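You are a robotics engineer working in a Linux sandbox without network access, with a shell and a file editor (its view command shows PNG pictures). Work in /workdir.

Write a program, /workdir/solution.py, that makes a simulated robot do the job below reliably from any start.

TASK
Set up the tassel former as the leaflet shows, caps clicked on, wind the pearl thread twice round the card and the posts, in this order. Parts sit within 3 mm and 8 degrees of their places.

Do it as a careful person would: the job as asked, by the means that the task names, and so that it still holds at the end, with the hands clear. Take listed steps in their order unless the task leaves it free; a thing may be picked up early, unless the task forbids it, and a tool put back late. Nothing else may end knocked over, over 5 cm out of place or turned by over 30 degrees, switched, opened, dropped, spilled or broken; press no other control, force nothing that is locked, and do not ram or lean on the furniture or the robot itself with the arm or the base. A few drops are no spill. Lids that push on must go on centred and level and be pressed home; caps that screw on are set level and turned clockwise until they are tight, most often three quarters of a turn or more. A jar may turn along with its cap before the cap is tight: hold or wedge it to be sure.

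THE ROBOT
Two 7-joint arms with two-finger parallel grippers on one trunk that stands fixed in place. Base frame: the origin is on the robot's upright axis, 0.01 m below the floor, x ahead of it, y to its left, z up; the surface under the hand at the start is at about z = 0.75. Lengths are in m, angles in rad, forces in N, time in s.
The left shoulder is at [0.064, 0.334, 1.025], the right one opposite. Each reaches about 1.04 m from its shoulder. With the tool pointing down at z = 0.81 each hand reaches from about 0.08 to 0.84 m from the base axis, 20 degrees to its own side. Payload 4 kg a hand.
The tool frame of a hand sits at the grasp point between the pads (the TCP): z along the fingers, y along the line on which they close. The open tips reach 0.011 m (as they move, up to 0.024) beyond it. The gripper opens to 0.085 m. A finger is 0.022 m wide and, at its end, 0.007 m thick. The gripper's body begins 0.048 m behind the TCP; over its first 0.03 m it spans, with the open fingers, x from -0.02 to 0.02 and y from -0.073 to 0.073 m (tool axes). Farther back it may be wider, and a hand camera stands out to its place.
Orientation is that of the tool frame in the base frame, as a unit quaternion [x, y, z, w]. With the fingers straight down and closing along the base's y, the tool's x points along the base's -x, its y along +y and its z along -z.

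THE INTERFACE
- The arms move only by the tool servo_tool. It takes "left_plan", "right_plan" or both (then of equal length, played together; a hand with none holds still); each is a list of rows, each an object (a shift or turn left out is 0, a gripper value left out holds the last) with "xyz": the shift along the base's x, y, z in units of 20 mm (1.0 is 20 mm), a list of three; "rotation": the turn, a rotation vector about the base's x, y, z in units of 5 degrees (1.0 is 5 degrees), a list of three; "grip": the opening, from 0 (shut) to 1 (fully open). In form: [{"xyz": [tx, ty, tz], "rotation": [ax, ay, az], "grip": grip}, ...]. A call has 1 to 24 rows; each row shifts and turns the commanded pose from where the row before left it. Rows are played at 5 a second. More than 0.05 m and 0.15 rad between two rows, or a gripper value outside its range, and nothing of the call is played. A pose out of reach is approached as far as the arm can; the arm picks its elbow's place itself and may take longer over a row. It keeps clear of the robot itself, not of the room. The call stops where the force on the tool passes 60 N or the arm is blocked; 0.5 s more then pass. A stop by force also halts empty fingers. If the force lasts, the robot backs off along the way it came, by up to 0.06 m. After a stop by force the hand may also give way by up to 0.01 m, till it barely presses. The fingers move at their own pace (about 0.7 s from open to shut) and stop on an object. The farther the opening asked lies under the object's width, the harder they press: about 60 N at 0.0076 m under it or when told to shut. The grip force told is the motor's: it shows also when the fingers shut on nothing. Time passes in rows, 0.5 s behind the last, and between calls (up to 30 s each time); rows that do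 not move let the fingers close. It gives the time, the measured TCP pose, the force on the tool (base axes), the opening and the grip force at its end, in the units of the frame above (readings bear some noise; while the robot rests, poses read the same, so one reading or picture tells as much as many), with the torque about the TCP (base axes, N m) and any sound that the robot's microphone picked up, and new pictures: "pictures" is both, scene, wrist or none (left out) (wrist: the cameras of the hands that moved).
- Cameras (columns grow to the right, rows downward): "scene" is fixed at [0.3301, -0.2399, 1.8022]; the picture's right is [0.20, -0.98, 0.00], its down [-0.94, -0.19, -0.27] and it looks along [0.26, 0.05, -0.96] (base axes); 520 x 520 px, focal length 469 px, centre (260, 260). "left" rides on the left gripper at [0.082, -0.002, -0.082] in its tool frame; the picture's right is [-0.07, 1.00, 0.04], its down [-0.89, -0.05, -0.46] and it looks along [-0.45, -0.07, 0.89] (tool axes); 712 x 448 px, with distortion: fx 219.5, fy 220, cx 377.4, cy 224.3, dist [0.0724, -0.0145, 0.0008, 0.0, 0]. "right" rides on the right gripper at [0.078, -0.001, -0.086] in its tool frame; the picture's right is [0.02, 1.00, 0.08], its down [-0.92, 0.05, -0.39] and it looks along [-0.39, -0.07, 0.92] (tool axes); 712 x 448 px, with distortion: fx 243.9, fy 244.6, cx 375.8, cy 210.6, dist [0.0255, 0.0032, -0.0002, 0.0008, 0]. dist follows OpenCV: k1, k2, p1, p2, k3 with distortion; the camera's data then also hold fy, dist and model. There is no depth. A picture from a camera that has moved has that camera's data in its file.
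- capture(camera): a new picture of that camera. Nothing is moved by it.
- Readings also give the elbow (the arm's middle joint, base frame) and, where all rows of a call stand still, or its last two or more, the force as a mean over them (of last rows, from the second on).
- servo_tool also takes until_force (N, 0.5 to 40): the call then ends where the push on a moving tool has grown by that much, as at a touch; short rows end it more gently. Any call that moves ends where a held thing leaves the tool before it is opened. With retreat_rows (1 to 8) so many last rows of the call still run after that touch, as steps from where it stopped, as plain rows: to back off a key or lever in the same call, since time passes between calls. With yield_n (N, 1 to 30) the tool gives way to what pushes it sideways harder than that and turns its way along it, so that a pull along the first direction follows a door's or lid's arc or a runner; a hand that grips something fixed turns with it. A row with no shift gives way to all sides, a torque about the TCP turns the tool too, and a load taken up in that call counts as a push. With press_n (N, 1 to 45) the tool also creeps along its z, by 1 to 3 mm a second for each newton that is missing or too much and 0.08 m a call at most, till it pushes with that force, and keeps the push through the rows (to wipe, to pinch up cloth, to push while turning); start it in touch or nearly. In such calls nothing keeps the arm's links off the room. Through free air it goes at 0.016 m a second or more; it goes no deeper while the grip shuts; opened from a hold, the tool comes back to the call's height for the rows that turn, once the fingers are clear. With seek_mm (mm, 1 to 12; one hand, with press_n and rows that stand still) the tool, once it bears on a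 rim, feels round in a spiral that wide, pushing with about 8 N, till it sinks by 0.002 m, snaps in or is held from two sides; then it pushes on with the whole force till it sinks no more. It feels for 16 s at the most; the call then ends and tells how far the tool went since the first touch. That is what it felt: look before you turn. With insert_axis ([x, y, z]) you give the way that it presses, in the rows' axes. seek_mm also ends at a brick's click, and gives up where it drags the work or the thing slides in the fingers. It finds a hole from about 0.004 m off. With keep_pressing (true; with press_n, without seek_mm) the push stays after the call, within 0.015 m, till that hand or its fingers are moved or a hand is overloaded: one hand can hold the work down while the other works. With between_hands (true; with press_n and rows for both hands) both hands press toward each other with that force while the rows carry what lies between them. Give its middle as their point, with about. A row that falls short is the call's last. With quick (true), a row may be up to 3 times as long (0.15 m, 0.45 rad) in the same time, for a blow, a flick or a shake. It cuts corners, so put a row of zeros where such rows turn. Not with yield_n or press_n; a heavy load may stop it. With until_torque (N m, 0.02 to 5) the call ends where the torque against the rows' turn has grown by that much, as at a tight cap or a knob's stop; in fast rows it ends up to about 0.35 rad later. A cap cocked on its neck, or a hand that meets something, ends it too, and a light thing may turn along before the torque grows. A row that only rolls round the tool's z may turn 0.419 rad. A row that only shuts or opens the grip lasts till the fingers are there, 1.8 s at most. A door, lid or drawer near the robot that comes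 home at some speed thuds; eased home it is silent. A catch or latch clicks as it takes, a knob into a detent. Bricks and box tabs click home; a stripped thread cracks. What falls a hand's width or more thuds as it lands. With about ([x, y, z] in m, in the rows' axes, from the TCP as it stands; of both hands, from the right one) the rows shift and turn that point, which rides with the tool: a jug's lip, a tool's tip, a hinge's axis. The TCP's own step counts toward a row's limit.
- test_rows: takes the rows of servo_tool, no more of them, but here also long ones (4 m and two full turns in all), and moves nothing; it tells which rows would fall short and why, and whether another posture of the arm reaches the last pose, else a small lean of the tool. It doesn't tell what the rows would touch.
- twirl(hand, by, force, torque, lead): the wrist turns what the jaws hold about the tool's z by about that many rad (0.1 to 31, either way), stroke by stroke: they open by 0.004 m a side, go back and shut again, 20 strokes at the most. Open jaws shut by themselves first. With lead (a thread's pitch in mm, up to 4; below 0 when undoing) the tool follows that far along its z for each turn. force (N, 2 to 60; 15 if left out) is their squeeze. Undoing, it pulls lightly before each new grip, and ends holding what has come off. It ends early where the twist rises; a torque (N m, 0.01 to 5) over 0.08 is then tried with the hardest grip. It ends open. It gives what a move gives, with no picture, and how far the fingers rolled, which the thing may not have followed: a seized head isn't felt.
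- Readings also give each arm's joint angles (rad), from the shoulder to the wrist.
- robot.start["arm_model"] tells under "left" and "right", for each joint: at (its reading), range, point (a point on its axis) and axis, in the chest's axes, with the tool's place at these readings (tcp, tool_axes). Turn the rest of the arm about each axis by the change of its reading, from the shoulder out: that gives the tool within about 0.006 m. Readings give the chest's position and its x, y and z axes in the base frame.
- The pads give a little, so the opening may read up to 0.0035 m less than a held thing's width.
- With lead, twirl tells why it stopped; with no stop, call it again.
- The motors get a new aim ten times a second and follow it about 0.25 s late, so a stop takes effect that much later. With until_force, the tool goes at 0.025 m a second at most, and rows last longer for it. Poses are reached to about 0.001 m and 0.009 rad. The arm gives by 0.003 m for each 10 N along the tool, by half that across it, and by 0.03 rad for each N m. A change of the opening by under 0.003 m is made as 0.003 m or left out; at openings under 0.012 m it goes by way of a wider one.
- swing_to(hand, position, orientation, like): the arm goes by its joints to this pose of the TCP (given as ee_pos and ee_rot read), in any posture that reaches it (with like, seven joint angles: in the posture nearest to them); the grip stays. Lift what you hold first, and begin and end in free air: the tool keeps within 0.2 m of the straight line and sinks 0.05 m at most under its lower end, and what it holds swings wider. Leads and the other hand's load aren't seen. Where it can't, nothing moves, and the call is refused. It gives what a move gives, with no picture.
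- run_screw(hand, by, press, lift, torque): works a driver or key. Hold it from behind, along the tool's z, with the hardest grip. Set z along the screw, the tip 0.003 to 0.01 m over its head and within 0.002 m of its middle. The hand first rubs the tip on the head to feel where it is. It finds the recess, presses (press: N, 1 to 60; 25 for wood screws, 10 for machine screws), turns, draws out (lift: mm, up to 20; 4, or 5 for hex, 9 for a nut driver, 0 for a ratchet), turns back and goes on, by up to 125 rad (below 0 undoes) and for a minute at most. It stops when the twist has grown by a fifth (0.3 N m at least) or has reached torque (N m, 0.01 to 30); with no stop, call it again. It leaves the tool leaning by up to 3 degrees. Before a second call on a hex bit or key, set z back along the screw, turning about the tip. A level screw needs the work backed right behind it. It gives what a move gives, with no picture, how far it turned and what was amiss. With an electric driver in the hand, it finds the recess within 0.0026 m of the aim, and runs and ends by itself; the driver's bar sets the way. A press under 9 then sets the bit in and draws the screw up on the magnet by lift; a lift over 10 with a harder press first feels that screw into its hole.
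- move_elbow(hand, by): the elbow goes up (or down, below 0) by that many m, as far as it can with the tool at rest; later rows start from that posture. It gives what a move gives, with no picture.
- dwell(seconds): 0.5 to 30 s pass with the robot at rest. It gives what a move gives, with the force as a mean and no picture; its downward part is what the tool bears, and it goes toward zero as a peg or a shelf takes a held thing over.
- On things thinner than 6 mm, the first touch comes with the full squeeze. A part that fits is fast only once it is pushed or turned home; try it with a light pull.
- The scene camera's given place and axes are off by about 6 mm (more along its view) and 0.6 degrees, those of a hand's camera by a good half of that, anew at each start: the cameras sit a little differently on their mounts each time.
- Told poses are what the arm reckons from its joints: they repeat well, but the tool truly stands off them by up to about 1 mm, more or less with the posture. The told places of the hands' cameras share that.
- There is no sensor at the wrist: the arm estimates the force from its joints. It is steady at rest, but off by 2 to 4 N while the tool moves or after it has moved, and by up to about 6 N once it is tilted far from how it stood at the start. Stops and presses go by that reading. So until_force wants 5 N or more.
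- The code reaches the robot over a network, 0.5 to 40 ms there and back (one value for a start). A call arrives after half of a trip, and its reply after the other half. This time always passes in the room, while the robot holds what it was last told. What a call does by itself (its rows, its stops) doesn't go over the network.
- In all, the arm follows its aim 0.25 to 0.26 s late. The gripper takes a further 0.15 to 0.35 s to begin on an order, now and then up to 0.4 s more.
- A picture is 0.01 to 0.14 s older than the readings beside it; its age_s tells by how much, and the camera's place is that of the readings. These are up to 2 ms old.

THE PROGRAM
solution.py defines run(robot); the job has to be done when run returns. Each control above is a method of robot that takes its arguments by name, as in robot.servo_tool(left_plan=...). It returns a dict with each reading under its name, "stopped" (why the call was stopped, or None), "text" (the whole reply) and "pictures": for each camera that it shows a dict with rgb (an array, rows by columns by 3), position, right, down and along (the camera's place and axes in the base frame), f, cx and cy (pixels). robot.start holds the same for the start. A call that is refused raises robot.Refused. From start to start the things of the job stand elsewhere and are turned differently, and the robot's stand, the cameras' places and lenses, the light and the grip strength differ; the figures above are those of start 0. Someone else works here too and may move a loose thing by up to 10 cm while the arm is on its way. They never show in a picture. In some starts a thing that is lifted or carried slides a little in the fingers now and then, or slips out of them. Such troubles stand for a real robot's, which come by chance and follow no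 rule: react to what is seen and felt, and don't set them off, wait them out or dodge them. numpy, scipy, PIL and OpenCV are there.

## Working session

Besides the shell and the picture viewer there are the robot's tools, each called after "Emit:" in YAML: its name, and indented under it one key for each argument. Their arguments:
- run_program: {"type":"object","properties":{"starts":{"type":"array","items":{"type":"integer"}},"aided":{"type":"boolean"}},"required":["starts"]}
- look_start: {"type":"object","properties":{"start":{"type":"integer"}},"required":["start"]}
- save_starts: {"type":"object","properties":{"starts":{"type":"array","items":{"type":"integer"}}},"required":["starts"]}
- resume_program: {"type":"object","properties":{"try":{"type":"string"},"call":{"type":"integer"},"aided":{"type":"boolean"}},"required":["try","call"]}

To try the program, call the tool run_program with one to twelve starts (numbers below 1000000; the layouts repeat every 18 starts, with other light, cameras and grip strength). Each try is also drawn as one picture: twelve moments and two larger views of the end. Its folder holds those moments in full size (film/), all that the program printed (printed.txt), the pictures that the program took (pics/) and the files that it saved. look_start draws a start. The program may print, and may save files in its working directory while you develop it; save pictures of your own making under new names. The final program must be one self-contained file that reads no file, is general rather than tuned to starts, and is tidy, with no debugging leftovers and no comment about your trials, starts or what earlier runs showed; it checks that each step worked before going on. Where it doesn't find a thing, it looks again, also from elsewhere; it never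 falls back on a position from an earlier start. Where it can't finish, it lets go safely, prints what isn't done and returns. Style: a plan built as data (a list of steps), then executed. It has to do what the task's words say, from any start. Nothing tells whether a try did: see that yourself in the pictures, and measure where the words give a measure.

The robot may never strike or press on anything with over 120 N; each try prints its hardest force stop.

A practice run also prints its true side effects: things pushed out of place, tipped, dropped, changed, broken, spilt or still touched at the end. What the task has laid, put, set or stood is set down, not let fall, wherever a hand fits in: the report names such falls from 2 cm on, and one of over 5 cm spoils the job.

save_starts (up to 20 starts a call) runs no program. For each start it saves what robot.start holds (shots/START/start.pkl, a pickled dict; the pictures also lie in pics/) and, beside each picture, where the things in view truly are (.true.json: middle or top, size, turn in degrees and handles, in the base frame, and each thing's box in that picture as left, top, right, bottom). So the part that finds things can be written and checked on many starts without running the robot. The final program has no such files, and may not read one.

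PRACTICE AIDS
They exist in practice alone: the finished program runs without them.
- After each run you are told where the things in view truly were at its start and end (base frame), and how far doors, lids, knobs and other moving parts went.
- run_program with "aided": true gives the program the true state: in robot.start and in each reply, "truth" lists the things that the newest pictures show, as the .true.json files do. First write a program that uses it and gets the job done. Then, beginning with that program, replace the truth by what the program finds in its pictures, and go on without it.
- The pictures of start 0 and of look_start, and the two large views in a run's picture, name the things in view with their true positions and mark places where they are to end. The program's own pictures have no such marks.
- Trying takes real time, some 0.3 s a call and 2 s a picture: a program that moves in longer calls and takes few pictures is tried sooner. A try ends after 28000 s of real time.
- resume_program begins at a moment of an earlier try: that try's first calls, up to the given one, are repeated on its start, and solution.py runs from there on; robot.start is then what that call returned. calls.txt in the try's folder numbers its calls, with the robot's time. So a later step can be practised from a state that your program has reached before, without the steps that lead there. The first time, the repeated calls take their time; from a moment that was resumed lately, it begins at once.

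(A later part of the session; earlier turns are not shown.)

Emit:
run_program:
  starts: [3000,3001,3002,3003,3004,3005,3006,3007,3008,3009,3010,3011]
  aided: false

```text
start 3000: the program ran to its end; ended at 699 s after 299 calls; force stops 0; side effects: none; picture: runs/034_start3000/film.png
truly, at the start (base frame, m): grooved post middle [0.767, -0.304, 0.806], turned 84.0 degrees; post collar middle [0.663, 0.121, 0.743], turned -15.0 degrees; grooved post middle [0.761, -0.368, 0.806], turned 84.0 degrees; post collar middle [0.621, -0.155, 0.753], turned -46.0 degrees; laminate former card middle [0.692, -0.329, 0.786], turned -96.0 degrees; red post cap middle [0.751, -0.425, 0.746], turned 146.0 degrees; red post cap middle [0.629, -0.328, 0.756], turned -111.0 degrees; pearl thread middle [0.927, 0.275, 0.74]; card top [0.719, -0.158, 0.823], turned 86.0 degrees; winding stand middle [0.717, -0.187, 0.764], turned -94.0 degrees; maroon winding board middle [0.713, -0.165, 0.751], turned -96.0 degrees
truly, at the end (base frame, m): grooved post middle [0.715, -0.216, 0.822], turned 86.0 degrees; post collar middle [0.719, -0.158, 0.788], turned -95.0 degrees; grooved post middle [0.719, -0.159, 0.822], turned 86.0 degrees; post collar middle [0.714, -0.216, 0.788], turned -95.0 degrees; laminate former card middle [0.716, -0.187, 0.833], turned -94.0 degrees; red post cap middle [0.719, -0.159, 0.882], turned 151.0 degrees; red post cap middle [0.715, -0.216, 0.882], turned -77.0 degrees; pearl thread middle [0.787, -0.08, 0.773]; card top [0.719, -0.158, 0.823], turned 86.0 degrees; teal end bead middle [0.656, -0.274, 0.755], turned -105.0 degrees; pink kurti middle [0.677, -0.698, 0.769], its own corners (two of the hem, then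 the upper outer ends) [[0.68, -0.618, 0.738], [0.681, -0.691, 0.738], [0.574, -0.736, 0.738], [0.759, -0.651, 0.738]], the middle of its top edge [0.645, -0.779, 0.742], 20% lying open; winding stand middle [0.717, -0.187, 0.764], turned -94.0 degrees
The former is set up and the thread is wound twice round it.

start 3001: the program ran to its end; ended at 692 s after 296 calls; force stops 0; side effects: none; picture: runs/034_start3001/film.png
truly, at the start (base frame, m): grooved post middle [0.76, -0.289, 0.816], turned 92.0 degrees; post collar middle [0.55, -0.053, 0.758], turned 48.0 degrees; grooved post middle [0.738, -0.36, 0.816], turned 93.0 degrees; post collar middle [0.59, -0.201, 0.762], turned 51.0 degrees; laminate former card middle [0.69, -0.324, 0.796], turned -88.0 degrees; red post cap middle [0.663, -0.268, 0.765], turned -108.0 degrees; red post cap middle [0.562, -0.308, 0.756], turned -57.0 degrees; pearl thread middle [0.813, 0.227, 0.751]; card top [0.672, -0.117, 0.833], turned 99.0 degrees; winding stand middle [0.677, -0.146, 0.774], turned -81.0 degrees; maroon winding board middle [0.688, -0.16, 0.76], turned -88.0 degrees
truly, at the end (base frame, m): grooved post middle [0.672, -0.118, 0.831], turned 100.0 degrees; post collar middle [0.672, -0.118, 0.798], turned -81.0 degrees; grooved post middle [0.682, -0.174, 0.831], turned 100.0 degrees; post collar middle [0.681, -0.175, 0.798], turned 99.0 degrees; laminate former card middle [0.677, -0.146, 0.842], turned -81.0 degrees; red post cap middle [0.682, -0.174, 0.891], turned 5.0 degrees; red post cap middle [0.672, -0.118, 0.891], turned -50.0 degrees; pearl thread middle [0.739, -0.051, 0.781]; card top [0.672, -0.118, 0.833], turned 100.0 degrees; teal end bead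 middle [0.638, -0.259, 0.765], turned -75.0 degrees; pink kurti middle [0.724, -0.692, 0.779], its own corners (two of the hem, then the upper outer ends) [[0.717, -0.613, 0.748], [0.727, -0.685, 0.748], [0.627, -0.744, 0.748], [0.799, -0.635, 0.748]], the middle of its top edge [0.703, -0.777, 0.752], 20% lying open; winding stand middle [0.677, -0.146, 0.774], turned -80.0 degrees; maroon winding board middle [0.688, -0.16, 0.76], turned -88.0 degrees
The former is set up and the thread is wound twice round it.

start 3002: the program ran to its end; ended at 886 s after 379 calls; force stops 0; side effects: none; picture: runs/034_start3002/film.png
truly, at the start (base frame, m): grooved post middle [0.681, -0.345, 0.809], turned 92.0 degrees; post collar middle [0.565, -0.015, 0.758], turned -175.0 degrees; grooved post middle [0.694, -0.412, 0.809], turned 84.0 degrees; post collar middle [0.581, 0.072, 0.748], turned -63.0 degrees; laminate former card middle [0.628, -0.374, 0.79], turned -96.0 degrees; red post cap middle [0.531, -0.463, 0.751], turned 135.0 degrees; red post cap middle [0.507, -0.152, 0.751], turned 148.0 degrees; pearl thread middle [0.786, 0.216, 0.748]; card top [0.668, -0.176, 0.826], turned 90.0 degrees; teal end bead middle [0.632, 0.154, 0.75], turned 130.0 degrees
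truly, at the end (base frame, m): grooved post middle [0.668, -0.232, 0.824], turned 90.0 degrees; post collar middle [0.668, -0.232, 0.792], turned 89.0 degrees; grooved post middle [0.668, -0.176, 0.824], turned 89.0 degrees; post collar middle [0.669, -0.177, 0.792], turned -91.0 degrees; laminate former card middle [0.668, -0.204, 0.835], turned -90.0 degrees; red post cap middle [0.668, -0.232, 0.882], turned 154.0 degrees; red post cap middle [0.668, -0.177, 0.882], turned -176.0 degrees; pearl thread middle [0.739, -0.093, 0.776]; card top [0.668, -0.176, 0.826], turned 90.0 degrees; teal end bead middle [0.637, -0.3, 0.759], turned 139.0 degrees; pink kurti middle [0.61, -0.749, 0.774], its own corners (two of the hem, then the upper outer ends) [[0.614, -0.669, 0.744], [0.614, -0.742, 0.744], [0.507, -0.787, 0.744], [0.692, -0.702, 0.744]], the middle of its top edge [0.578, -0.829, 0.747], 20% lying open; maroon winding board middle [0.649, -0.216, 0.756], turned -96.0 degrees; winding stand middle [0.668, -0.204, 0.769], turned -90.0 degrees
collar on the right post: the collar slipped out of the fingers
cap clicked on the left post: the cap slipped out of the fingers
The former is set up and the thread is wound twice round it.

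start 3003: the program ran to its end; ended at 699 s after 305 calls; force stops 0; side effects: none; picture: runs/034_start3003/film.png
truly, at the start (base frame, m): grooved post middle [0.707, -0.294, 0.797], turned 85.0 degrees; post collar middle [0.567, -0.184, 0.746], turned -21.0 degrees; grooved post middle [0.726, -0.365, 0.797], turned 83.0 degrees; post collar middle [0.596, -0.051, 0.746], turned 117.0 degrees; laminate former card middle [0.661, -0.328, 0.778], turned -97.0 degrees; red post cap middle [0.53, -0.336, 0.74], turned -169.0 degrees; red post cap middle [0.531, -0.266, 0.74], turned -168.0 degrees; pearl thread middle [0.78, 0.222, 0.736]; card top [0.701, -0.159, 0.814], turned 69.0 degrees; brass bush middle [0.825, 0.029, 1.389], turned -97.0 degrees; winding stand middle [0.691, -0.185, 0.758], turned -111.0 degrees; black spacer middle [0.832, 0.088, 1.394], turned -97.0 degrees; maroon winding board middle [0.682, -0.171, 0.744], turned -97.0 degrees
truly, at the end (base frame, m): grooved post middle [0.681, -0.211, 0.812], turned 69.0 degrees; post collar middle [0.701, -0.16, 0.78], turned -111.0 degrees; grooved post middle [0.701, -0.16, 0.812], turned 69.0 degrees; post collar middle [0.681, -0.211, 0.78], turned 69.0 degrees; laminate former card middle [0.691, -0.185, 0.823], turned -110.0 degrees; red post cap middle [0.701, -0.16, 0.87], turned -87.0 degrees; red post cap middle [0.681, -0.211, 0.87], turned -105.0 degrees; pearl thread middle [0.728, -0.065, 0.765]; card top [0.701, -0.159, 0.814], turned 69.0 degrees; teal end bead middle [0.653, -0.266, 0.749], turned 37.0 degrees; pink kurti middle [0.64, -0.703, 0.763], its own corners (two of the hem, then the upper outer ends) [[0.645, -0.624, 0.733], [0.645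, -0.697, 0.733], [0.537, -0.741, 0.732], [0.723, -0.657, 0.732]], the middle of its top edge [0.608, -0.784, 0.736], 20% lying open; winding stand middle [0.691, -0.185, 0.758], turned -111.0 degrees; maroon winding board middle [0.682, -0.171, 0.744], turned -97.0 degrees
The former is set up and the thread is wound twice round it.

start 3004: the program ran to its end; ended at 996 s after 381 calls; force stops 0; side effects: none; picture: runs/034_start3004/film.png
truly, at the start (base frame, m): grooved post middle [0.688, -0.286, 0.805], turned 90.0 degrees; post collar middle [0.638, 0.111, 0.745], turned 19.0 degrees; grooved post middle [0.668, -0.36, 0.805], turned 99.0 degrees; post collar middle [0.573, -0.012, 0.755], turned -80.0 degrees; laminate former card middle [0.619, -0.317, 0.786], turned -90.0 degrees; red post cap middle [0.529, -0.19, 0.757], turned 109.0 degrees; red post cap middle [0.549, -0.08, 0.757], turned 136.0 degrees; pearl thread middle [0.75, 0.294, 0.743]; card top [0.633, -0.108, 0.822], turned 86.0 degrees; maroon winding board middle [0.623, -0.16, 0.753], turned -90.0 degrees; winding stand middle [0.631, -0.136, 0.766], turned -94.0 degrees
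truly, at the end (base frame, m): grooved post middle [0.636, 0.084, 0.82], turned 77.0 degrees; post collar middle [0.642, 0.159, 0.745], turned 0.0 degrees; grooved post middle [0.733, -0.005, 0.756], turned -125.0 degrees; post collar middle [0.624, 0.03, 0.788], turned -104.0 degrees; laminate former card middle [0.619, -0.317, 0.786], turned -90.0 degrees; red post cap middle [0.529, -0.19, 0.757], turned 109.0 degrees; red post cap middle [0.548, -0.08, 0.757], turned 136.0 degrees; pearl thread middle [0.75, 0.294, 0.743]; card top [0.637, 0.084, 0.822], turned 77.0 degrees; teal end bead middle [0.677, 0.366, 0.749], turned 47.0 degrees; pink kurti middle [0.637, -0.698, 0.771], its own corners (two of the hem, then the upper outer ends) [[0.631, -0.619, 0.741], [0.64, -0.691, 0.741], [0.539, -0.748, 0.741], [0.713, -0.643, 0.741]], the middle of its top edge [0.614, -0.783, 0.745], 20% lying open; maroon winding board middle [0.622, -0.16, 0.753], turned -90.0 degrees
left post in its socket: the post slipped out of the fingers
left post in its socket: the fingers met something on their way to the post
left post in its socket: the stand is not where it was
left post in its socket: the stand is not where it was
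left post in its socket: the stand is not where it was
collar on the left post: the fingers did not get the collar properly
collar on the left post: the fingers did not get the collar properly
collar on the left post: the fingers did not get the collar properly
collar on the left post: the fingers did not get the collar properly
collar on the left post: the fingers did not get the collar properly
collar on the left post: the fingers did not get the collar properly
Not done: collar on the left post; card in the grooves; cap clicked on the right post; cap clicked on the left post; thread wound twice round the finished former

start 3005: the program ran to its end; ended at 748 s after 322 calls; force stops 0; side effects: none; picture: runs/034_start3005/film.png
truly, at the start (base frame, m): grooved post middle [0.773, -0.236, 0.801], turned 112.0 degrees; post collar middle [0.521, -0.017, 0.741], turned 61.0 degrees; grooved post middle [0.761, -0.316, 0.801], turned 96.0 degrees; post collar middle [0.539, -0.325, 0.741], turned -34.0 degrees; laminate former card middle [0.69, -0.294, 0.782], turned -84.0 degrees; red post cap middle [0.684, -0.417, 0.744], turned -123.0 degrees; red post cap middle [0.764, -0.382, 0.744], turned 176.0 degrees; pearl thread middle [0.777, 0.331, 0.739]; card top [0.661, -0.122, 0.817], turned 110.0 degrees; winding stand middle [0.67, -0.148, 0.761], turned -70.0 degrees; maroon winding board middle [0.677, -0.139, 0.748], turned -84.0 degrees
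truly, at the end (base frame, m): grooved post middle [0.661, -0.122, 0.816], turned 110.0 degrees; post collar middle [0.661, -0.122, 0.784], turned 110.0 degrees; grooved post middle [0.68, -0.173, 0.815], turned 110.0 degrees; post collar middle [0.679, -0.173, 0.784], turned -70.0 degrees; laminate former card middle [0.67, -0.148, 0.826], turned -69.0 degrees; red post cap middle [0.68, -0.173, 0.872], turned -111.0 degrees; pearl thread middle [0.736, -0.03, 0.767]; card top [0.661, -0.122, 0.817], turned 110.0 degrees; teal end bead middle [0.658, -0.251, 0.753], turned 126.0 degrees; pink kurti middle [0.715, -0.659, 0.767], its own corners (two of the hem, then the upper outer ends) [[0.706, -0.58, 0.737], [0.718, -0.652, 0.737], [0.62, -0.713, 0.737], [0.789, -0.6, 0.737]], the middle of its top edge [0.697, -0.744, 0.74], 20% lying open; winding stand middle [0.67, -0.148, 0.761], turned -70.0 degrees
The former is set up and the thread is wound twice round it.

start 3006: the program ran to its end; ended at 838 s after 321 calls; force stops 0; side effects: none; picture: runs/034_start3006/film.png
truly, at the start (base frame, m): grooved post middle [0.647, -0.35, 0.815], turned 81.0 degrees; post collar middle [0.522, -0.25, 0.764], turned 148.0 degrees; grooved post middle [0.676, -0.425, 0.815], turned 94.0 degrees; post collar middle [0.496, -0.068, 0.764], turned -169.0 degrees; laminate former card middle [0.606, -0.401, 0.796], turned -86.0 degrees; red post cap middle [0.508, -0.388, 0.767], turned 145.0 degrees; red post cap middle [0.648, -0.517, 0.758], turned 19.0 degrees; pearl thread middle [0.758, 0.2, 0.753]; card top [0.619, -0.221, 0.831], turned 92.0 degrees; winding stand middle [0.62, -0.249, 0.776], turned -88.0 degrees; maroon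 winding board middle [0.598, -0.245, 0.763], turned -86.0 degrees; yellow thumb nut middle [0.728, -0.395, 1.406], turned 87.0 degrees
truly, at the end (base frame, m): grooved post middle [0.621, -0.276, 0.83], turned 92.0 degrees; post collar middle [0.622, -0.276, 0.798], turned 92.0 degrees; grooved post middle [0.619, -0.221, 0.83], turned 92.0 degrees; post collar middle [0.62, -0.221, 0.798], turned 93.0 degrees; laminate former card middle [0.621, -0.249, 0.84], turned -88.0 degrees; red post cap middle [0.596, -0.224, 0.784], turned 47.0 degrees; red post cap middle [0.621, -0.276, 0.887], turned 86.0 degrees; pearl thread middle [0.758, 0.2, 0.753]; card top [0.619, -0.221, 0.831], turned 92.0 degrees; winding stand middle [0.62, -0.249, 0.776], turned -88.0 degrees; maroon winding board middle [0.598, -0.245, 0.763], turned -86.0 degrees; teal end bead middle [0.759, 0.327, 0.759], turned 110.0 degrees; pink kurti middle [0.605, -0.777, 0.781], its own corners (two of the hem, then the upper outer ends) [[0.605, -0.697, 0.751], [0.609, -0.77, 0.751], [0.504, -0.82, 0.751], [0.685, -0.726, 0.751]], the middle of its top edge [0.578, -0.859, 0.755], 20% lying open; former leaflet middle [0.853, -0.283, 0.882], turned -93.0 degrees
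cap clicked on the right post: the cap slipped out of the fingers
cap clicked on the left post: the fingers cannot get at the cap
cap clicked on the left post: the fingers cannot get at the cap
cap clicked on the left post: the fingers cannot get at the cap
cap clicked on the left post: the fingers cannot get at the cap
cap clicked on the left post: the fingers cannot get at the cap
cap clicked on the left post: the fingers cannot get at the cap
Not done: cap clicked on the left post; thread wound twice round the finished former

start 3007: the program ran to its end; ended at 882 s after 357 calls; force stops 0; side effects: none; picture: runs/034_start3007/film.png
truly, at the start (base frame, m): grooved post middle [0.658, -0.304, 0.817], turned 89.0 degrees; post collar middle [0.469, -0.103, 0.762], turned -141.0 degrees; grooved post middle [0.657, -0.366, 0.817], turned 89.0 degrees; post collar middle [0.498, -0.017, 0.765], turned -135.0 degrees; laminate former card middle [0.588, -0.334, 0.797], turned -91.0 degrees; red post cap middle [0.494, -0.185, 0.768], turned 175.0 degrees; red post cap middle [0.689, -0.389, 0.768], turned 150.0 degrees; pearl thread middle [0.681, 0.241, 0.754]; card top [0.62, -0.15, 0.834], turned 75.0 degrees; brass bush middle [0.716, 0.039, 1.408], turned -91.0 degrees; black spacer middle [0.717, 0.099, 1.413], turned -91.0 degrees; brass bush middle [0.715, -0.016, 1.408], turned -91.0 degrees; winding stand middle [0.613, -0.178, 0.776], turned -105.0 degrees; maroon winding board middle [0.593, -0.174, 0.763], turned -91.0 degrees; brass bush middle [0.714, -0.071, 1.408], turned -91.0 degrees
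truly, at the end (base frame, m): grooved post middle [0.605, -0.204, 0.832], turned 75.0 degrees; post collar middle [0.605, -0.205, 0.799], turned 75.0 degrees; grooved post middle [0.62, -0.151, 0.832], turned -105.0 degrees; post collar middle [0.62, -0.151, 0.799], turned -105.0 degrees; laminate former card middle [0.612, -0.178, 0.843], turned -105.0 degrees; red post cap middle [0.605, -0.204, 0.891], turned -173.0 degrees; red post cap middle [0.619, -0.151, 0.891], turned -145.0 degrees; pearl thread middle [0.646, -0.057, 0.784]; card top [0.62, -0.15, 0.834], turned 75.0 degrees; teal end bead middle [0.582, -0.281, 0.767], turned 0.0 degrees; pink kurti middle [0.606, -0.708, 0.782], its own corners (two of the hem, then the upper outer ends) [[0.602, -0.628, 0.751], [0.609, -0.701, 0.751], [0.507, -0.756, 0.751], [0.683, -0.654, 0.751]], the middle of its top edge [0.582, -0.791, 0.755], 20% lying open; winding stand middle [0.613, -0.177, 0.776], turned -105.0 degrees; maroon winding board middle [0.593, -0.174, 0.763], turned -91.0 degrees
left post in its socket: the post slipped out of the fingers
left post in its socket: the post slipped out of the fingers
The former is set up and the thread is wound twice round it.

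start 3008: the program ran to its end; ended at 718 s after 298 calls; force stops 0; side effects: none; picture: runs/034_start3008/film.png
truly, at the start (base frame, m): grooved post middle [0.673, -0.264, 0.8], turned 86.0 degrees; post collar middle [0.58, 0.04, 0.749], turned 84.0 degrees; grooved post middle [0.669, -0.325, 0.8], turned 86.0 degrees; post collar middle [0.487, -0.022, 0.739], turned -68.0 degrees; laminate former card middle [0.602, -0.29, 0.781], turned -94.0 degrees; red post cap middle [0.531, -0.11, 0.751], turned 33.0 degrees; red post cap middle [0.525, -0.412, 0.742], turned 81.0 degrees; pearl thread middle [0.761, 0.244, 0.737]; card top [0.631, -0.083, 0.817], turned 79.0 degrees; maroon winding board middle [0.616, -0.133, 0.747], turned -94.0 degrees; winding stand middle [0.625, -0.11, 0.76], turned -101.0 degrees; pink kurti middle [0.599, -0.666, 0.765], its own corners (two of the hem, then the upper outer ends) [[0.599, -0.586, 0.735], [0.603, -0.659, 0.735], [0.497, -0.708, 0.735], [0.679, -0.616, 0.735]], the middle of its top edge [0.57, -0.748, 0.739], 20% lying open; former leaflet middle [0.859, -0.174, 0.866], turned -94.0 degrees
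truly, at the end (base frame, m): grooved post middle [0.62, -0.137, 0.815], turned 79.0 degrees; post collar middle [0.62, -0.138, 0.783], turned 78.0 degrees; grooved post middle [0.631, -0.083, 0.815], turned 79.0 degrees; post collar middle [0.631, -0.083, 0.783], turned -101.0 degrees; laminate former card middle [0.625, -0.111, 0.826], turned -101.0 degrees; red post cap middle [0.62, -0.137, 0.873], turned 68.0 degrees; red post cap middle [0.63, -0.084, 0.873], turned 120.0 degrees; pearl thread middle [0.704, -0.029, 0.766]; card top [0.631, -0.083, 0.817], turned 79.0 degrees; pink kurti middle [0.599, -0.666, 0.765], its own corners (two of the hem, then the upper outer ends) [[0.599, -0.586, 0.735], [0.603, -0.659, 0.735], [0.497, -0.708, 0.735], [0.679, -0.616, 0.735]], the middle of its top edge [0.57, -0.748, 0.739], 20% lying open; teal end bead middle [0.589, -0.208, 0.751], turned 88.0 degrees; maroon winding board middle [0.617, -0.133, 0.747], turned -94.0 degrees
The former is set up and the thread is wound twice round it.

start 3009: the program ran to its end; ended at 755 s after 313 calls; force stops 0; side effects: none; picture: runs/034_start3009/film.png
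truly, at the start (base frame, m): grooved post middle [0.669, -0.257, 0.801], turned 85.0 degrees; post collar middle [0.499, 0.167, 0.739], turned 23.0 degrees; grooved post middle [0.684, -0.296, 0.801], turned 92.0 degrees; post collar middle [0.515, -0.059, 0.749], turned 172.0 degrees; laminate former card middle [0.612, -0.268, 0.781], turned -88.0 degrees; red post cap middle [0.629, -0.348, 0.742], turned -136.0 degrees; red post cap middle [0.538, -0.332, 0.751], turned 15.0 degrees; pearl thread middle [0.703, 0.317, 0.737]; card top [0.613, -0.091, 0.817], turned 94.0 degrees; winding stand middle [0.615, -0.119, 0.76], turned -86.0 degrees; maroon winding board middle [0.609, -0.108, 0.747], turned -88.0 degrees; pink kurti middle [0.65, -0.64, 0.765], its own corners (two of the hem, then the upper outer ends) [[0.642, -0.561, 0.735], [0.653, -0.632, 0.735], [0.554, -0.693, 0.734], [0.725, -0.582, 0.734]], the middle of its top edge [0.631, -0.724, 0.738], 20% lying open; teal end bead middle [0.62, 0.387, 0.743], turned 118.0 degrees; brass bush middle [0.72, 0.112, 1.391], turned -88.0 degrees; brass bush middle [0.723, 0.057, 1.391], turned -88.0 degrees; reel holder middle [0.812, 0.24, 0.756], turned -92.0 degrees
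truly, at the end (base frame, m): grooved post middle [0.618, -0.147, 0.816], turned 94.0 degrees; post collar middle [0.614, -0.091, 0.783], turned -86.0 degrees; grooved post middle [0.613, -0.091, 0.816], turned 94.0 degrees; post collar middle [0.617, -0.147, 0.783], turned 95.0 degrees; laminate former card middle [0.615, -0.119, 0.827], turned -85.0 degrees; red post cap middle [0.613, -0.092, 0.875], turned 21.0 degrees; red post cap middle [0.618, -0.147, 0.875], turned 9.0 degrees; pearl thread middle [0.687, -0.017, 0.768]; card top [0.613, -0.091, 0.817], turned 94.0 degrees; pink kurti middle [0.65, -0.64, 0.765], its own corners (two of the hem, then the upper outer ends) [[0.642, -0.561, 0.735], [0.653, -0.632, 0.735], [0.554, -0.693, 0.734], [0.725, -0.582, 0.734]], the middle of its top edge [0.631, -0.724, 0.738], 20% lying open; teal end bead middle [0.584, -0.211, 0.751], turned 112.0 degrees; winding stand middle [0.615, -0.119, 0.76], turned -86.0 degrees
The former is set up and the thread is wound twice round it.

start 3010: the program ran to its end; ended at 699 s after 295 calls; force stops 0; side effects: none; picture: runs/034_start3010/film.png
truly, at the start (base frame, m): grooved post middle [0.78, -0.223, 0.81], turned 94.0 degrees; post collar middle [0.668, 0.103, 0.756], turned 102.0 degrees; grooved post middle [0.763, -0.299, 0.81], turned 77.0 degrees; post collar middle [0.619, -0.188, 0.756], turned -172.0 degrees; laminate former card middle [0.711, -0.261, 0.79], turned -86.0 degrees; red post cap middle [0.568, -0.143, 0.749], turned -53.0 degrees; red post cap middle [0.638, -0.115, 0.759], turned -67.0 degrees; pearl thread middle [0.779, 0.268, 0.744]; card top [0.707, -0.051, 0.827], turned 108.0 degrees; maroon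 winding board middle [0.701, -0.096, 0.754], turned -86.0 degrees; winding stand middle [0.716, -0.079, 0.768], turned -72.0 degrees; teal end bead middle [0.671, 0.353, 0.75], turned 85.0 degrees
truly, at the end (base frame, m): grooved post middle [0.725, -0.106, 0.825], turned 108.0 degrees; post collar middle [0.725, -0.106, 0.792], turned 108.0 degrees; grooved post middle [0.707, -0.051, 0.825], turned 108.0 degrees; post collar middle [0.708, -0.051, 0.792], turned 108.0 degrees; laminate former card middle [0.716, -0.079, 0.837], turned -72.0 degrees; red post cap middle [0.707, -0.052, 0.886], turned -47.0 degrees; red post cap middle [0.725, -0.106, 0.886], turned -61.0 degrees; pearl thread middle [0.77, 0.02, 0.774]; card top [0.707, -0.051, 0.827], turned 108.0 degrees; pink kurti middle [0.761, -0.626, 0.772], its own corners (two of the hem, then the upper outer ends) [[0.751, -0.548, 0.742], [0.765, -0.619, 0.742], [0.667, -0.683, 0.741], [0.834, -0.566, 0.741]], the middle of its top edge [0.745, -0.712, 0.745], 20% lying open; teal end bead middle [0.694, -0.187, 0.758], turned -37.0 degrees
The former is set up and the thread is wound twice round it.

start 3011: the program ran to its end; ended at 692 s after 289 calls; force stops 0; side effects: none; picture: runs/034_start3011/film.png
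truly, at the start (base frame, m): grooved post middle [0.721, -0.301, 0.814], turned 102.0 degrees; post collar middle [0.572, 0.047, 0.759], turned 112.0 degrees; grooved post middle [0.685, -0.402, 0.814], turned 84.0 degrees; post collar middle [0.586, -0.015, 0.761], turned -67.0 degrees; laminate former card middle [0.642, -0.354, 0.794], turned -97.0 degrees; red post cap middle [0.528, -0.463, 0.754], turned 84.0 degrees; red post cap middle [0.546, -0.073, 0.754], turned 60.0 degrees; pearl thread middle [0.913, 0.178, 0.748]; card top [0.688, -0.172, 0.831], turned 73.0 degrees; pink kurti middle [0.622, -0.722, 0.777], its own corners (two of the hem, then the upper outer ends) [[0.627, -0.643, 0.746], [0.627, -0.716, 0.746], [0.519, -0.76, 0.746], [0.705, -0.677, 0.746]], the middle of its top edge [0.59, -0.803, 0.75], 20% lying open; winding stand middle [0.679, -0.2, 0.772], turned -107.0 degrees; maroon winding board middle [0.665, -0.191, 0.759], turned -97.0 degrees
truly, at the end (base frame, m): grooved post middle [0.671, -0.227, 0.83], turned 73.0 degrees; post collar middle [0.688, -0.172, 0.796], turned 73.0 degrees; grooved post middle [0.688, -0.172, 0.83], turned 73.0 degrees; post collar middle [0.67, -0.228, 0.796], turned -107.0 degrees; laminate former card middle [0.679, -0.2, 0.841], turned -107.0 degrees; red post cap middle [0.671, -0.227, 0.89], turned 136.0 degrees; red post cap middle [0.688, -0.172, 0.89], turned 138.0 degrees; pearl thread middle [0.761, -0.1, 0.779]; card top [0.688, -0.172, 0.831], turned 73.0 degrees; teal end bead middle [0.645, -0.286, 0.763], turned 24.0 degrees; pink kurti middle [0.622, -0.722, 0.777], its own corners (two of the hem, then the upper outer ends) [[0.627, -0.643, 0.746], [0.627, -0.716,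 0.746], [0.519, -0.76, 0.746], [0.705, -0.677, 0.746]], the middle of its top edge [0.59, -0.803, 0.75], 20% lying open; winding stand middle [0.679, -0.2, 0.772], turned -107.0 degrees; maroon winding board middle [0.665, -0.19, 0.759], turned -97.0 degrees
The former is set up and the thread is wound twice round it.
```

View /workdir/runs/034_start3004/film.png

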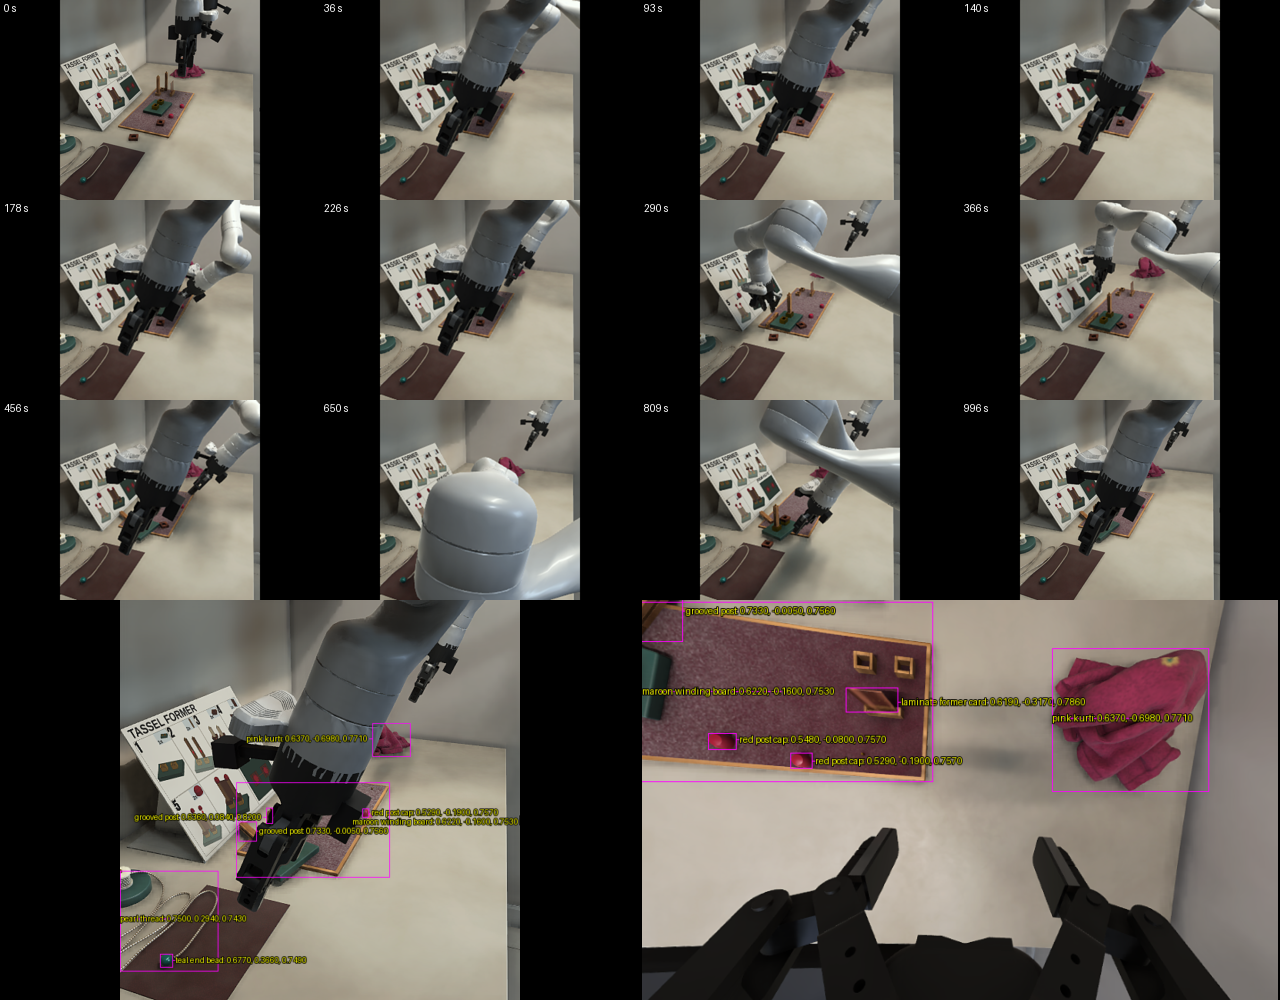

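```bash
cd /workdir/runs/034_start3004; ls; head -5 calls.txt | cut -c1-300; sed -n 50,150p calls.txt | cut -c1-170; ls pics | grep png | tr '\n' ' '
```

```text
calls.txt
film
film.png
pics
printed.txt
solution.py
1 10.0 s swing_to
2 19.6 s swing_to
3 21.2 s move_elbow
4 23.3 s servo_tool
5 23.4 s capture
50 148.6 s capture
51 152.5 s servo_tool
52 154.2 s servo_tool
53 155.2 s servo_tool
54 156.3 s servo_tool
55 156.3 s capture
56 156.4 s capture
57 159.3 s servo_tool
58 161.0 s servo_tool
59 162.0 s servo_tool
60 162.9 s servo_tool
61 166.3 s servo_tool
62 167.4 s servo_tool
63 169.3 s servo_tool
64 173.5 s servo_tool
65 177.7 s servo_tool
66 177.8 s capture
67 179.4 s move_elbow
68 184.7 s servo_tool
69 184.7 s capture
70 188.6 s servo_tool
71 188.6 s capture
72 191.7 s servo_tool
73 191.7 s capture
74 196.1 s servo_tool
75 196.1 s capture
76 198.4 s servo_tool
77 199.6 s servo_tool
78 200.9 s servo_tool
79 204.2 s servo_tool
80 205.3 s servo_tool
81 208.4 s servo_tool
82 208.4 s capture
83 209.5 s move_elbow
84 214.9 s servo_tool
85 217.4 s servo_tool
86 217.4 s capture
87 223.7 s servo_tool
88 225.1 s servo_tool
89 225.1 s capture
90 226.4 s move_elbow
91 229.4 s servo_tool
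92 229.4 s capture
93 232.1 s servo_tool
94 232.1 s capture
95 239.7 s servo_tool
96 239.7 s capture
97 245.2 s servo_tool
98 246.3 s servo_tool
99 246.3 s capture
100 251.4 s servo_tool
101 254.8 s servo_tool
102 257.9 s servo_tool
103 264.2 s servo_tool
104 266.2 s servo_tool
105 268.0 s servo_tool
106 272.3 s servo_tool
107 272.4 s capture
108 276.4 s servo_tool
109 276.4 s capture
110 283.9 s servo_tool
111 290.1 s servo_tool
112 290.9 s servo_tool
113 290.9 s capture
114 293.4 s servo_tool
115 294.8 s servo_tool
116 295.9 s servo_tool
117 300.7 s servo_tool
118 306.1 s servo_tool
119 307.0 s servo_tool
120 307.0 s capture
121 308.6 s move_elbow
122 313.9 s servo_tool
123 316.4 s servo_tool
124 316.5 s capture
125 319.4 s servo_tool
126 320.5 s move_elbow
127 326.0 s servo_tool
128 327.7 s servo_tool
129 327.7 s capture
130 331.2 s servo_tool
131 331.2 s capture
132 334.2 s servo_tool
133 337.2 s servo_tool
134 337.2 s capture
135 340.7 s servo_tool
136 340.7 s capture
137 345.4 s servo_tool
138 345.4 s capture
139 350.1 s servo_tool
140 350.1 s capture
141 358.3 s servo_tool
142 360.0 s servo_tool
143 365.6 s servo_tool
144 366.7 s servo_tool
145 369.6 s servo_tool
146 375.6 s servo_tool
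147 377.6 s servo_tool
148 379.3 s servo_tool
149 380.5 s move_elbow
150 384.9 s servo_tool
000_left.png 000_right.png 000_scene.png 007_right.png 010_right.png 012_right.png 015_right.png 019_right.png 023_right.png 028_right.png 030_right.png 034_left.png 037_left.png 042_left.png 045_left.png 047_left.png 051_right.png 054_right.png 056_right.png 064_left.png 065_right.png 071_right.png 072_left.png 084_right.png 087_right.png 090_right.png 092_right.png 094_right.png 102_right.png 107_right.png 110_right.png 114_right.png 116_right.png 119_right.png 122_right.png 132_right.png 134_right.png 139_left.png 147_right.png 151_right.png 157_right.png 159_right.png 162_right.png 164_right.png 167_right.png 169_right.png 182_left.png 184_left.png 190_left.png 201_right.png 202_left.png 208_right.png 211_right.png 214_right.png 217_right.png 220_right.png 223_right.png 228_right.png 230_right.png 232_right.png 234_right.png 237_right.png 239_right.png 241_right.png 248_left.png 249_right.png 252_right.png 253_left.png 260_right.png 263_right.png 265_right.png 268_right.png 270_right.png 276_left.png 277_right.png 286_right.png 288_right.png 291_left.png 293_left.png 296_left.png 298_left.png 301_left.png 311_right.png 313_right.png 316_left.png 318_left.png 320_left.png 329_right.png 332_right.png 334_right.png 337_right.png 340_right.png 342_right.png 345_right.png 347_right.png 350_left.png 352_left.png 357_left.png 365_right.png 367_right.png 371_left.png 374_left.png 376_left.png 384_right.png 387_right.png 390_left.png 393_left.png 396_left.png 404_right.png 406_right.png 412_left.png 414_left.png 417_left.png 425_right.png 427_right.png 
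```

```bash
cd /workdir/dev; cat mont.py; cat devtail.py; cat off.py; cat multidrop.py
```

```text
import sys
from PIL import Image, ImageDraw
# mont.py out cols scale [crop l,t,r,b|-] files...
out,cols,sc,crop=sys.argv[1],int(sys.argv[2]),float(sys.argv[3]),sys.argv[4]
ims=[]
for f in sys.argv[5:]:
    c=crop
    if '@' in f: f,c=f.split('@')
    im=Image.open(f).convert('RGB')
    if c!='-': im=im.crop(tuple(map(int,c.split(','))))
    im=im.resize((int(im.width*sc),int(im.height*sc)),Image.BICUBIC if sc>1 else Image.LANCZOS)
    ImageDraw.Draw(im).text((3,3),'/'.join(f.split('/')[-3:]),fill=(0,255,255))
    ims.append(im)
w=max(i.width for i in ims);h=max(i.height for i in ims)
M=Image.new('RGB',(w*cols,h*((len(ims)+cols-1)//cols)))
for k,i in enumerate(ims): M.paste(i,((k%cols)*w,(k//cols)*h))
M.save(out)

def angle(a, b):
    return np.arccos(np.clip(unit(a) @ unit(b), -1, 1)) / DEG


# ---- development only ----
import pickle as _pk, time as _time, traceback as _tb, builtins as _bi
_S = dict(n=0, truth={}, clock=0, f=None, rec=[], ims=[], t0=_time.time())
_NAMES = dict(post='grooved post', collar='post collar', card='laminate former card', cap='red post cap', bead='teal end bead', reel='reel holder', stand='winding stand', board='maroon winding board')
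def _fmt(a):
    if isinstance(a, (float, np.floating)): return '%.2f' % a if abs(a) < 2 else '%.1f' % a
    if isinstance(a, (list, tuple, np.ndarray)): return '[' + ' '.join(map(_fmt, a)) + ']'
    return str(a)
def note(*a):
    if _S['f'] is None: _S['f'] = open('log.txt', 'w')
    _S['f'].write('#%d ' % _S['n'] + ' '.join(map(_fmt, a)) + '\n'); _S['f'].flush()
def print(*a):
    note('!!', *a); _bi.print(*a)
def versus(kind, pose):
    ts = _S['truth'].get(_NAMES[kind])
    if not ts: return '-'
    n, ts = ts
    p = pose[:3, 3] + (kind == 'post') * 0.0043 * pose[:3, 2]
    t = min(ts, key=lambda t: norm(p - t['centre'])); c = np.array(t['centre'])
    if kind in ('stand', 'reel'): c[2] = t['foot_top_z'][0]
    return '<%.1f %.1f %.1f y%.0f t%.0f/%d%s>' % (*(p - c) * 1000, wrap(bearing(pose[:3, 1]) - t['yaw'], 180) * (kind not in ('cap', 'bead', 'reel')), angle(pose[:3, 2], Z), t['tilt'], '' if n == _S['n'] else ' old')
def show(tag, views, shape, pose, N=200, lift=0):
    for v in views:
        im = (255 * (np.clip(v.rgb - BLACK, 0, 255) / 255.) ** 0.7).astype(np.uint8)
        c = carry(inv(v.pose), pose[:3, 3] + lift * Z); r = max(0.03, 1.25 * np.abs(shape.skin).max()) * v.camera.focal[0] / max(c[2], 0.02); k = N / 2 / r; o = v.camera.project(c)[0] - r
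        im = cv2.warpAffine(im, np.array([[k, 0, -o[0] * k], [0, k, -o[1] * k]]), (N, N), flags=cv2.INTER_CUBIC)
        px, n, l = outline(v, shape, (inv(v.pose) @ pose)[None])
        for (a, b), w in zip((px[0] - o) * k, l[0]):
            if w > 0 and not lift: cv2.line(im, tuple(((a * .75 + b * .25) * 16).astype(int)), tuple(((a * .25 + b * .75) * 16).astype(int)), (0, 255, 255), 1, cv2.LINE_AA, 4)
        cv2.putText(im, '%d %s' % (_S['n'], tag), (2, 12), 0, 0.42, (255, 255, 0)); _S['ims'].append((_S['n'], tag, im))
class _Rec:
    def __init__(s, robot):
        s.r = robot; s.Refused = robot.Refused; s.start = s.keep('start', {}, robot.start)
    def keep(s, name, kw, r):
        r = dict(r); d = {}
        for t in r.get('truth') or []:
            if 'centre' in t and 'tilt' in t: d.setdefault(t['name'], []).append(t)
        if r.get('pictures'): _S['truth'].update({k: (_S['n'], v) for k, v in d.items()})
        q = dict(r); q['pictures'] = {c: {k: v for k, v in p.items() if k != 'rgb'} for c, p in (r.get('pictures') or {}).items()}
        _S['rec'].append((name, kw, q)); r.pop('truth', None); _S['clock'] = r.get('clock', _S['clock'])
        if r.get('heard') or (r.get('stopped') and 'until_force' not in kw): note('   heard/stop', r.get('heard'), str(r.get('stopped'))[:60])
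        return r
    def __getattr__(s, name):
        def f(**kw):
            _S['n'] += 1
            return s.keep(name, kw, getattr(s.r, name)(**kw))
        return f
_run, _init, _look = run, Job.__init__, Arm.look
def _init2(job, robot):
    _init(job, robot); _S['job'] = job; _S['stash'] = []
def _look2(arm):
    v = _look(arm); v.n, v.name = _S['n'], arm.name; return v
Job.__init__, Arm.look = _init2, _look2
def stash(tag, views=(), part=None, **more):
    job = _S['job']; b = job.bench
    if b is None: return
    ix = lambda p: b.parts.index(p) if p in b.parts else None
    _S['stash'].append(copy.deepcopy(dict(n=_S['n'], tag=tag, more=more, part=ix(part), truth=_S['truth'],
        bench={k: v for k, v in vars(b).items() if k not in ('shapes', 'parts')}, parts=[{k: v for k, v in vars(p).items() if k != 'shape'} for p in b.parts],
        job={k: v for k, v in vars(job).items() if k not in ('arms', 'left', 'right', 'bench')},
        views=[dict(n=v.n, name=v.name, told=v.told, robot_boxes=v.robot_boxes, tool=v.tool, gap=v.gap) for v in views],
        arms={a.name: dict(part=ix(a.part), hold=a.hold, width=a.width, cam={k: getattr(a.camera, k) for k in ('mount', 'white', 'felt')}) for a in job.arms})))
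def run(robot):
    try: _run(_Rec(robot))
    except Exception: print(_tb.format_exc()[-700:])
    finally:
        note('END clock', _S['clock'], 'cpu', _time.process_time(), 'wall', _time.time() - _S['t0'])
        _pk.dump(_S['rec'], open('rec.pkl', 'wb')); _pk.dump(_S['ims'], open('ims.pkl', 'wb')); _pk.dump(_S['stash'], open('stash.pkl', 'wb'))
# offline helpers
import sys,pickle,glob,time
SRC=sorted(glob.glob('/workdir/src/[a-z]_*.py'))
exec(compile(''.join(open(f).read() for f in SRC),'all','exec'))
np.set_printoptions(precision=2,suppress=True,linewidth=200)
def load(run):
    L=pickle.load(open(f'/workdir/runs/{run}/log.pkl','rb')); return L
def mkview(d,cams):
    c=cams.get(d['cam']) or cams.setdefault(d['cam'],Camera(d))
    if d['cam']=='scene': v=View(c,d)
    else:
        T=frame(d['p'],d['R']); v=View(c,d,[(T@p,h) for p,h in gripper_boxes(d['gap'],carry(inv(T),d['position']))],T,d['gap'])
    v.d=d; return v
def true(d,name): return [t for t in d['truth'] if name in t['name'] and 'centre' in t]
def tpose(t,foot=False):
    p=np.array(t['centre'],float)
    if foot: p[2]=t['foot_top_z'][0]
    return frame(p)@turn(Z,wrap(t['yaw']-90,180))
def draw(v,items,centre=None,hw=None,N=320,mask=False,gamma=0.7):
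    im=(255*(np.clip(v.rgb-BLACK,0,255)/255.)**gamma).astype(np.uint8)
    if mask: im[cv2.resize(v.depth,im.shape[1::-1],interpolation=0)<8,2]=160
    if centre is None: k=1;o=np.zeros(2)
    else:
        c=carry(inv(v.pose),centre); r=hw*v.camera.focal[0]/max(c[2],0.02); k=N/2/r; o=v.camera.project(c)[0]-r
        im=cv2.warpAffine(im,np.array([[k,0,-o[0]*k],[0,k,-o[1]*k]]),(N,N),flags=cv2.INTER_CUBIC)
    im=np.ascontiguousarray(im)
    for sh,T in items:
        px,n,l=outline(v,sh,(inv(v.pose)@T)[None])
        for (a,b),w in zip((px[0]-o)*k,l[0]):
            if w>0: cv2.line(im,tuple(((a*.8+b*.2)*16).astype(int)),tuple(((a*.2+b*.8)*16).astype(int)),(0,255,255),1,cv2.LINE_AA,4)
    return im
def sheet(ims,c,out='/workdir/v/a.png'):
    ims=list(ims)+[ims[0]*0]*(-len(ims)%c)
    cv2.imwrite(out,np.vstack([np.hstack(ims[i:i+c]) for i in range(0,len(ims),c)])[...,::-1])
def label(im,s): cv2.putText(im,s,(2,12),0,0.42,(255,255,0)); return im
RUNS=['008_start%d'%i for i in (0,1,4,5,6,7,8,68)]
def setup(run):
    """cameras calibrated from the true places"""
    L=load(run);cams={}
    V=[mkview(d,cams) for d in L if d['tag']=='calib']; d=V[4].d
    tb=true(d,'board')[0]; s=tb['size'][0]/0.48; S=tpose(true(d,'stand')[0],True); B=tpose(tb); B[2,3]=S[2,3]
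    sh=make_shapes(s); PAD=pad_shape()
    F=[mkview(x,cams) for x in [d for d in L if d['tag']=='calib'][:1]+[d for d in L if d['tag']=='fingers'][2:]]
    for v in V: v.expect(None)
    for FF,re in (([],(8,6,4,3,2)),(F,(6,4,3,2,1.5))):
        parts=lambda x:(nudged(cams['right'].mount,x[:6]),nudged(B,[x[6],x[7],x[8],0,0,x[9]]),nudged(S,[x[10],x[11],x[8],0,0,x[12]]))
        def layout(x):
            m,b,st=parts(x); k=np.diag([1+x[13]]*3+[1])
            return [(v,sh[n],inv(v.told@m)@T@k) for v in V for n,T in (('board',b),('stand',st))]+[(v,PAD,inv(v.told@m)@v.tool@np.diag([1,k,1,1])@frame([0,v.gap/2,tip_reach(v.gap)])) for v in FF for k in (1,-1)]
        x=settle(layout,[.004]*3+[.007]*3+[.01,.01,.01,.03,.01,.01,.03,.02],re)
        cams['right'].mount,B,S=parts(x)
    info=(cams['right'].mount[:3,3]*1000,(S-tpose(true(d,'stand')[0],True))[:3,3]*1000,round(x[13]*100,2))
    return L,cams,s,sh,B,S,info
def bench_of(run):
    L=load(run);cams={}
    sv=mkview([d for d in L if d['tag']=='survey'][1],cams)
    b=Bench.discover(sv)
    V=[sv]+[mkview(d,cams) for d in L if d['tag']=='calib']
    F=[mkview(x,cams) for x in [d for d in L if d['tag']=='calib'][:1]+[d for d in L if d['tag']=='fingers'][2:]]
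    b.calibrate(V,F,False); b.lf=b.find_leaflet(V[:6])
    return L,cams,b,V
def err(part,tr):
    key=dict(post='grooved',card='lamin').get(part.kind,part.kind)
    ts=[t for t in tr if key in t['name'] and 'centre' in t]
    if not ts: return 'no truth'
    t=min(ts,key=lambda t:norm(part.place-t['centre']))
    return f"{(part.place+(part.kind=="post")*.0043*part.pose[:3,2]-t["centre"])*1000} yaw {wrap(bearing(part.pose[:3,1])-t['yaw'],180):.1f} tilt {angle(part.pose[:3,2],Z):.0f}/{t['tilt']}"
import os
def rdir(run): return '/workdir/runs/%s_start%s'%tuple(run.split('_'))
_NAMES = dict(post='grooved post', collar='post collar', card='laminate former card', cap='red post cap', bead='teal end bead', reel='reel holder', stand='winding stand', board='maroon winding board')
def pic(run,R,n,c): return sorted(glob.glob('%s/pics/*_%s.png'%(rdir(run),c)),key=lambda f:int(f.split('/')[-1].split('_')[0]))[sum(c in x[2]['pictures'] for x in R[:n])]
def reply(run,R,n):
    r=dict(R[n][2]); r['pictures']={c:dict(p,rgb=cv2.imread(pic(run,R,n,c))[...,::-1].copy()) for c,p in r['pictures'].items()}; return r
class Fake:
    class Refused(Exception): pass
    class End(BaseException): pass
    def __init__(s,run,stop=9999):
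        s.run,s.n,s.stop=run,0,stop; s.R=pickle.load(open(rdir(run)+'/rec.pkl','rb')); s.start=reply(run,s.R,0)
    def __getattr__(s,name):
        def f(**kw):
            s.n+=1
            if s.n>s.stop or s.R[s.n][0]!=name: raise s.End((s.n,name))
            return reply(s.run,s.R,s.n)
        return f
def note(*a,**k): pass
show=stash=versus=note
def stashes(run,tag='',lo=0,hi=9999):
    fk=Fake(run); job=Job(fk)
    for s in pickle.load(open(rdir(run)+'/stash.pkl','rb')):
        if tag not in s['tag'] or not lo<=s['n']<=hi: continue
        b=job.bench=Bench(s['bench']['board'],s['bench']['stand'],s['bench']['scale']); vars(b).update(s['bench']); vars(job).update(s['job'])
        for d in s['parts']:
            p=Part(d['kind'],b.shapes[d['kind']],d['pose']); vars(p).update(d); b.parts.append(p)
        for n in range(s['n']+1): job.right.reading.update({k:v for k,v in fk.R[n][2].items() if k!='pictures'})
        for a in job.arms:
            d=s['arms'][a.name]; vars(a.camera).update(d['cam']); a.hold,a.width=d['hold'],d['width']; a.part=None if d['part'] is None else b.parts[d['part']]
        V=[]
        for d in s['views']:
            v=View(getattr(job,d['name']).camera,reply(run,fk.R,d['n'])['pictures'][d['name']],d['robot_boxes'],d['tool'],d['gap']); v.told=d['told']; v.n=d['n']; V.append(v)
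        yield s,job,V,None if s['part'] is None else b.parts[s['part']]
def vs(s,kind,pose):
    n,ts=s['truth'][_NAMES[kind]]; p=pose[:3,3]+(kind=='post')*0.0043*pose[:3,2]; t=min(ts,key=lambda t:norm(p-t['centre'])); c=np.array(t['centre'])
    if kind in('stand','reel'): c[2]=t['foot_top_z'][0]
    return np.r_[(p-c)*1000,wrap(bearing(pose[:3,1])-t['yaw'],180)*(kind not in('cap','bead','reel')),angle(pose[:3,2],Z),t['tilt']]

def angle(a, b):
    return np.arccos(np.clip(unit(a) @ unit(b), -1, 1)) / DEG

PLAN[:] = PLAN[:6] + PLAN[-1:]
TRIES = 8
_watch = Job.watch
def _watch2(job, arm, descent):
    h = arm.other
    if h.part.kind == 'card' and _S.setdefault('drops', 0) < 2:
        _S['drops'] += 1; _S['slides'] = 0
        rng = np.random.default_rng(int(1e6 * job.bench.scale) + _S['drops'])
        way = rng.uniform(40, 100) if _S['drops'] == 1 else rng.uniform(130, 260); up = min(way, 125)
        goal = carry(job.bench.board, np.array([-3, -168 + way - up, 40 + up]) * job.bench.k) + rng.normal(0, 0.002, 3)
        card = h.pose @ h.hold
        yaw = wrap(bearing(job.bench.board[:3, 0]) - bearing(card[:3, 0]), 180) * (1 - (way - up) / 168)
        with contextlib.suppress(Trouble): job.travel(h, frame(goal) @ turn(Z, yaw) @ frame(-card[:3, 3]) @ h.pose)
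        print('TEST: fingers opened on purpose at way', round(way)); h.grip(h.width + 0.03)
        h.grip(0); h.go(raised(h.pose, 0.005))
    return _watch(job, arm, descent)
Job.watch = _watch2
_slide = Job.slide
def _slide2(job, card):
    _S['slides'] = _S.get('slides', 0) + 1
    if _S['slides'] > 9: raise RuntimeError('enough')
    return _slide(job, card)
Job.slide = _slide2

_dislodge = Job.dislodge
def _dislodge2(job, part):
    _S['dis'] = _S.get('dis', 0) + 1
    if _S['dis'] > 20: raise RuntimeError('enough')
    return _dislodge(job, part)
Job.dislodge = _dislodge2
```

```bash
cd /workdir/dev; cat > m2.py <<'E'
# m2.py folder names... : montage of program pictures
import sys,cv2,numpy as np,glob
d='/workdir/runs/'+sys.argv[1].replace('_','_start')+'/pics/'
ims=[]
for n in sys.argv[2:]:
    f=glob.glob(d+'%03d_*.png'%int(n))[0]
    im=cv2.imread(f); im=(255*(im/255.)**.8).astype(np.uint8)[:330,110:640].copy(); cv2.putText(im,f.split('/')[-1],(4,18),0,.6,(0,255,255),2); ims.append(im)
ims+=[ims[0]*0]*(-len(ims)%3)
cv2.imwrite('/workdir/v/a.png',np.vstack([np.hstack(ims[i:i+3]) for i in range(0,len(ims),3)]))
E
python3 m2.py 034_3004 102 107 110 114 116 119 122 132 134
```

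```text
(no output)
```

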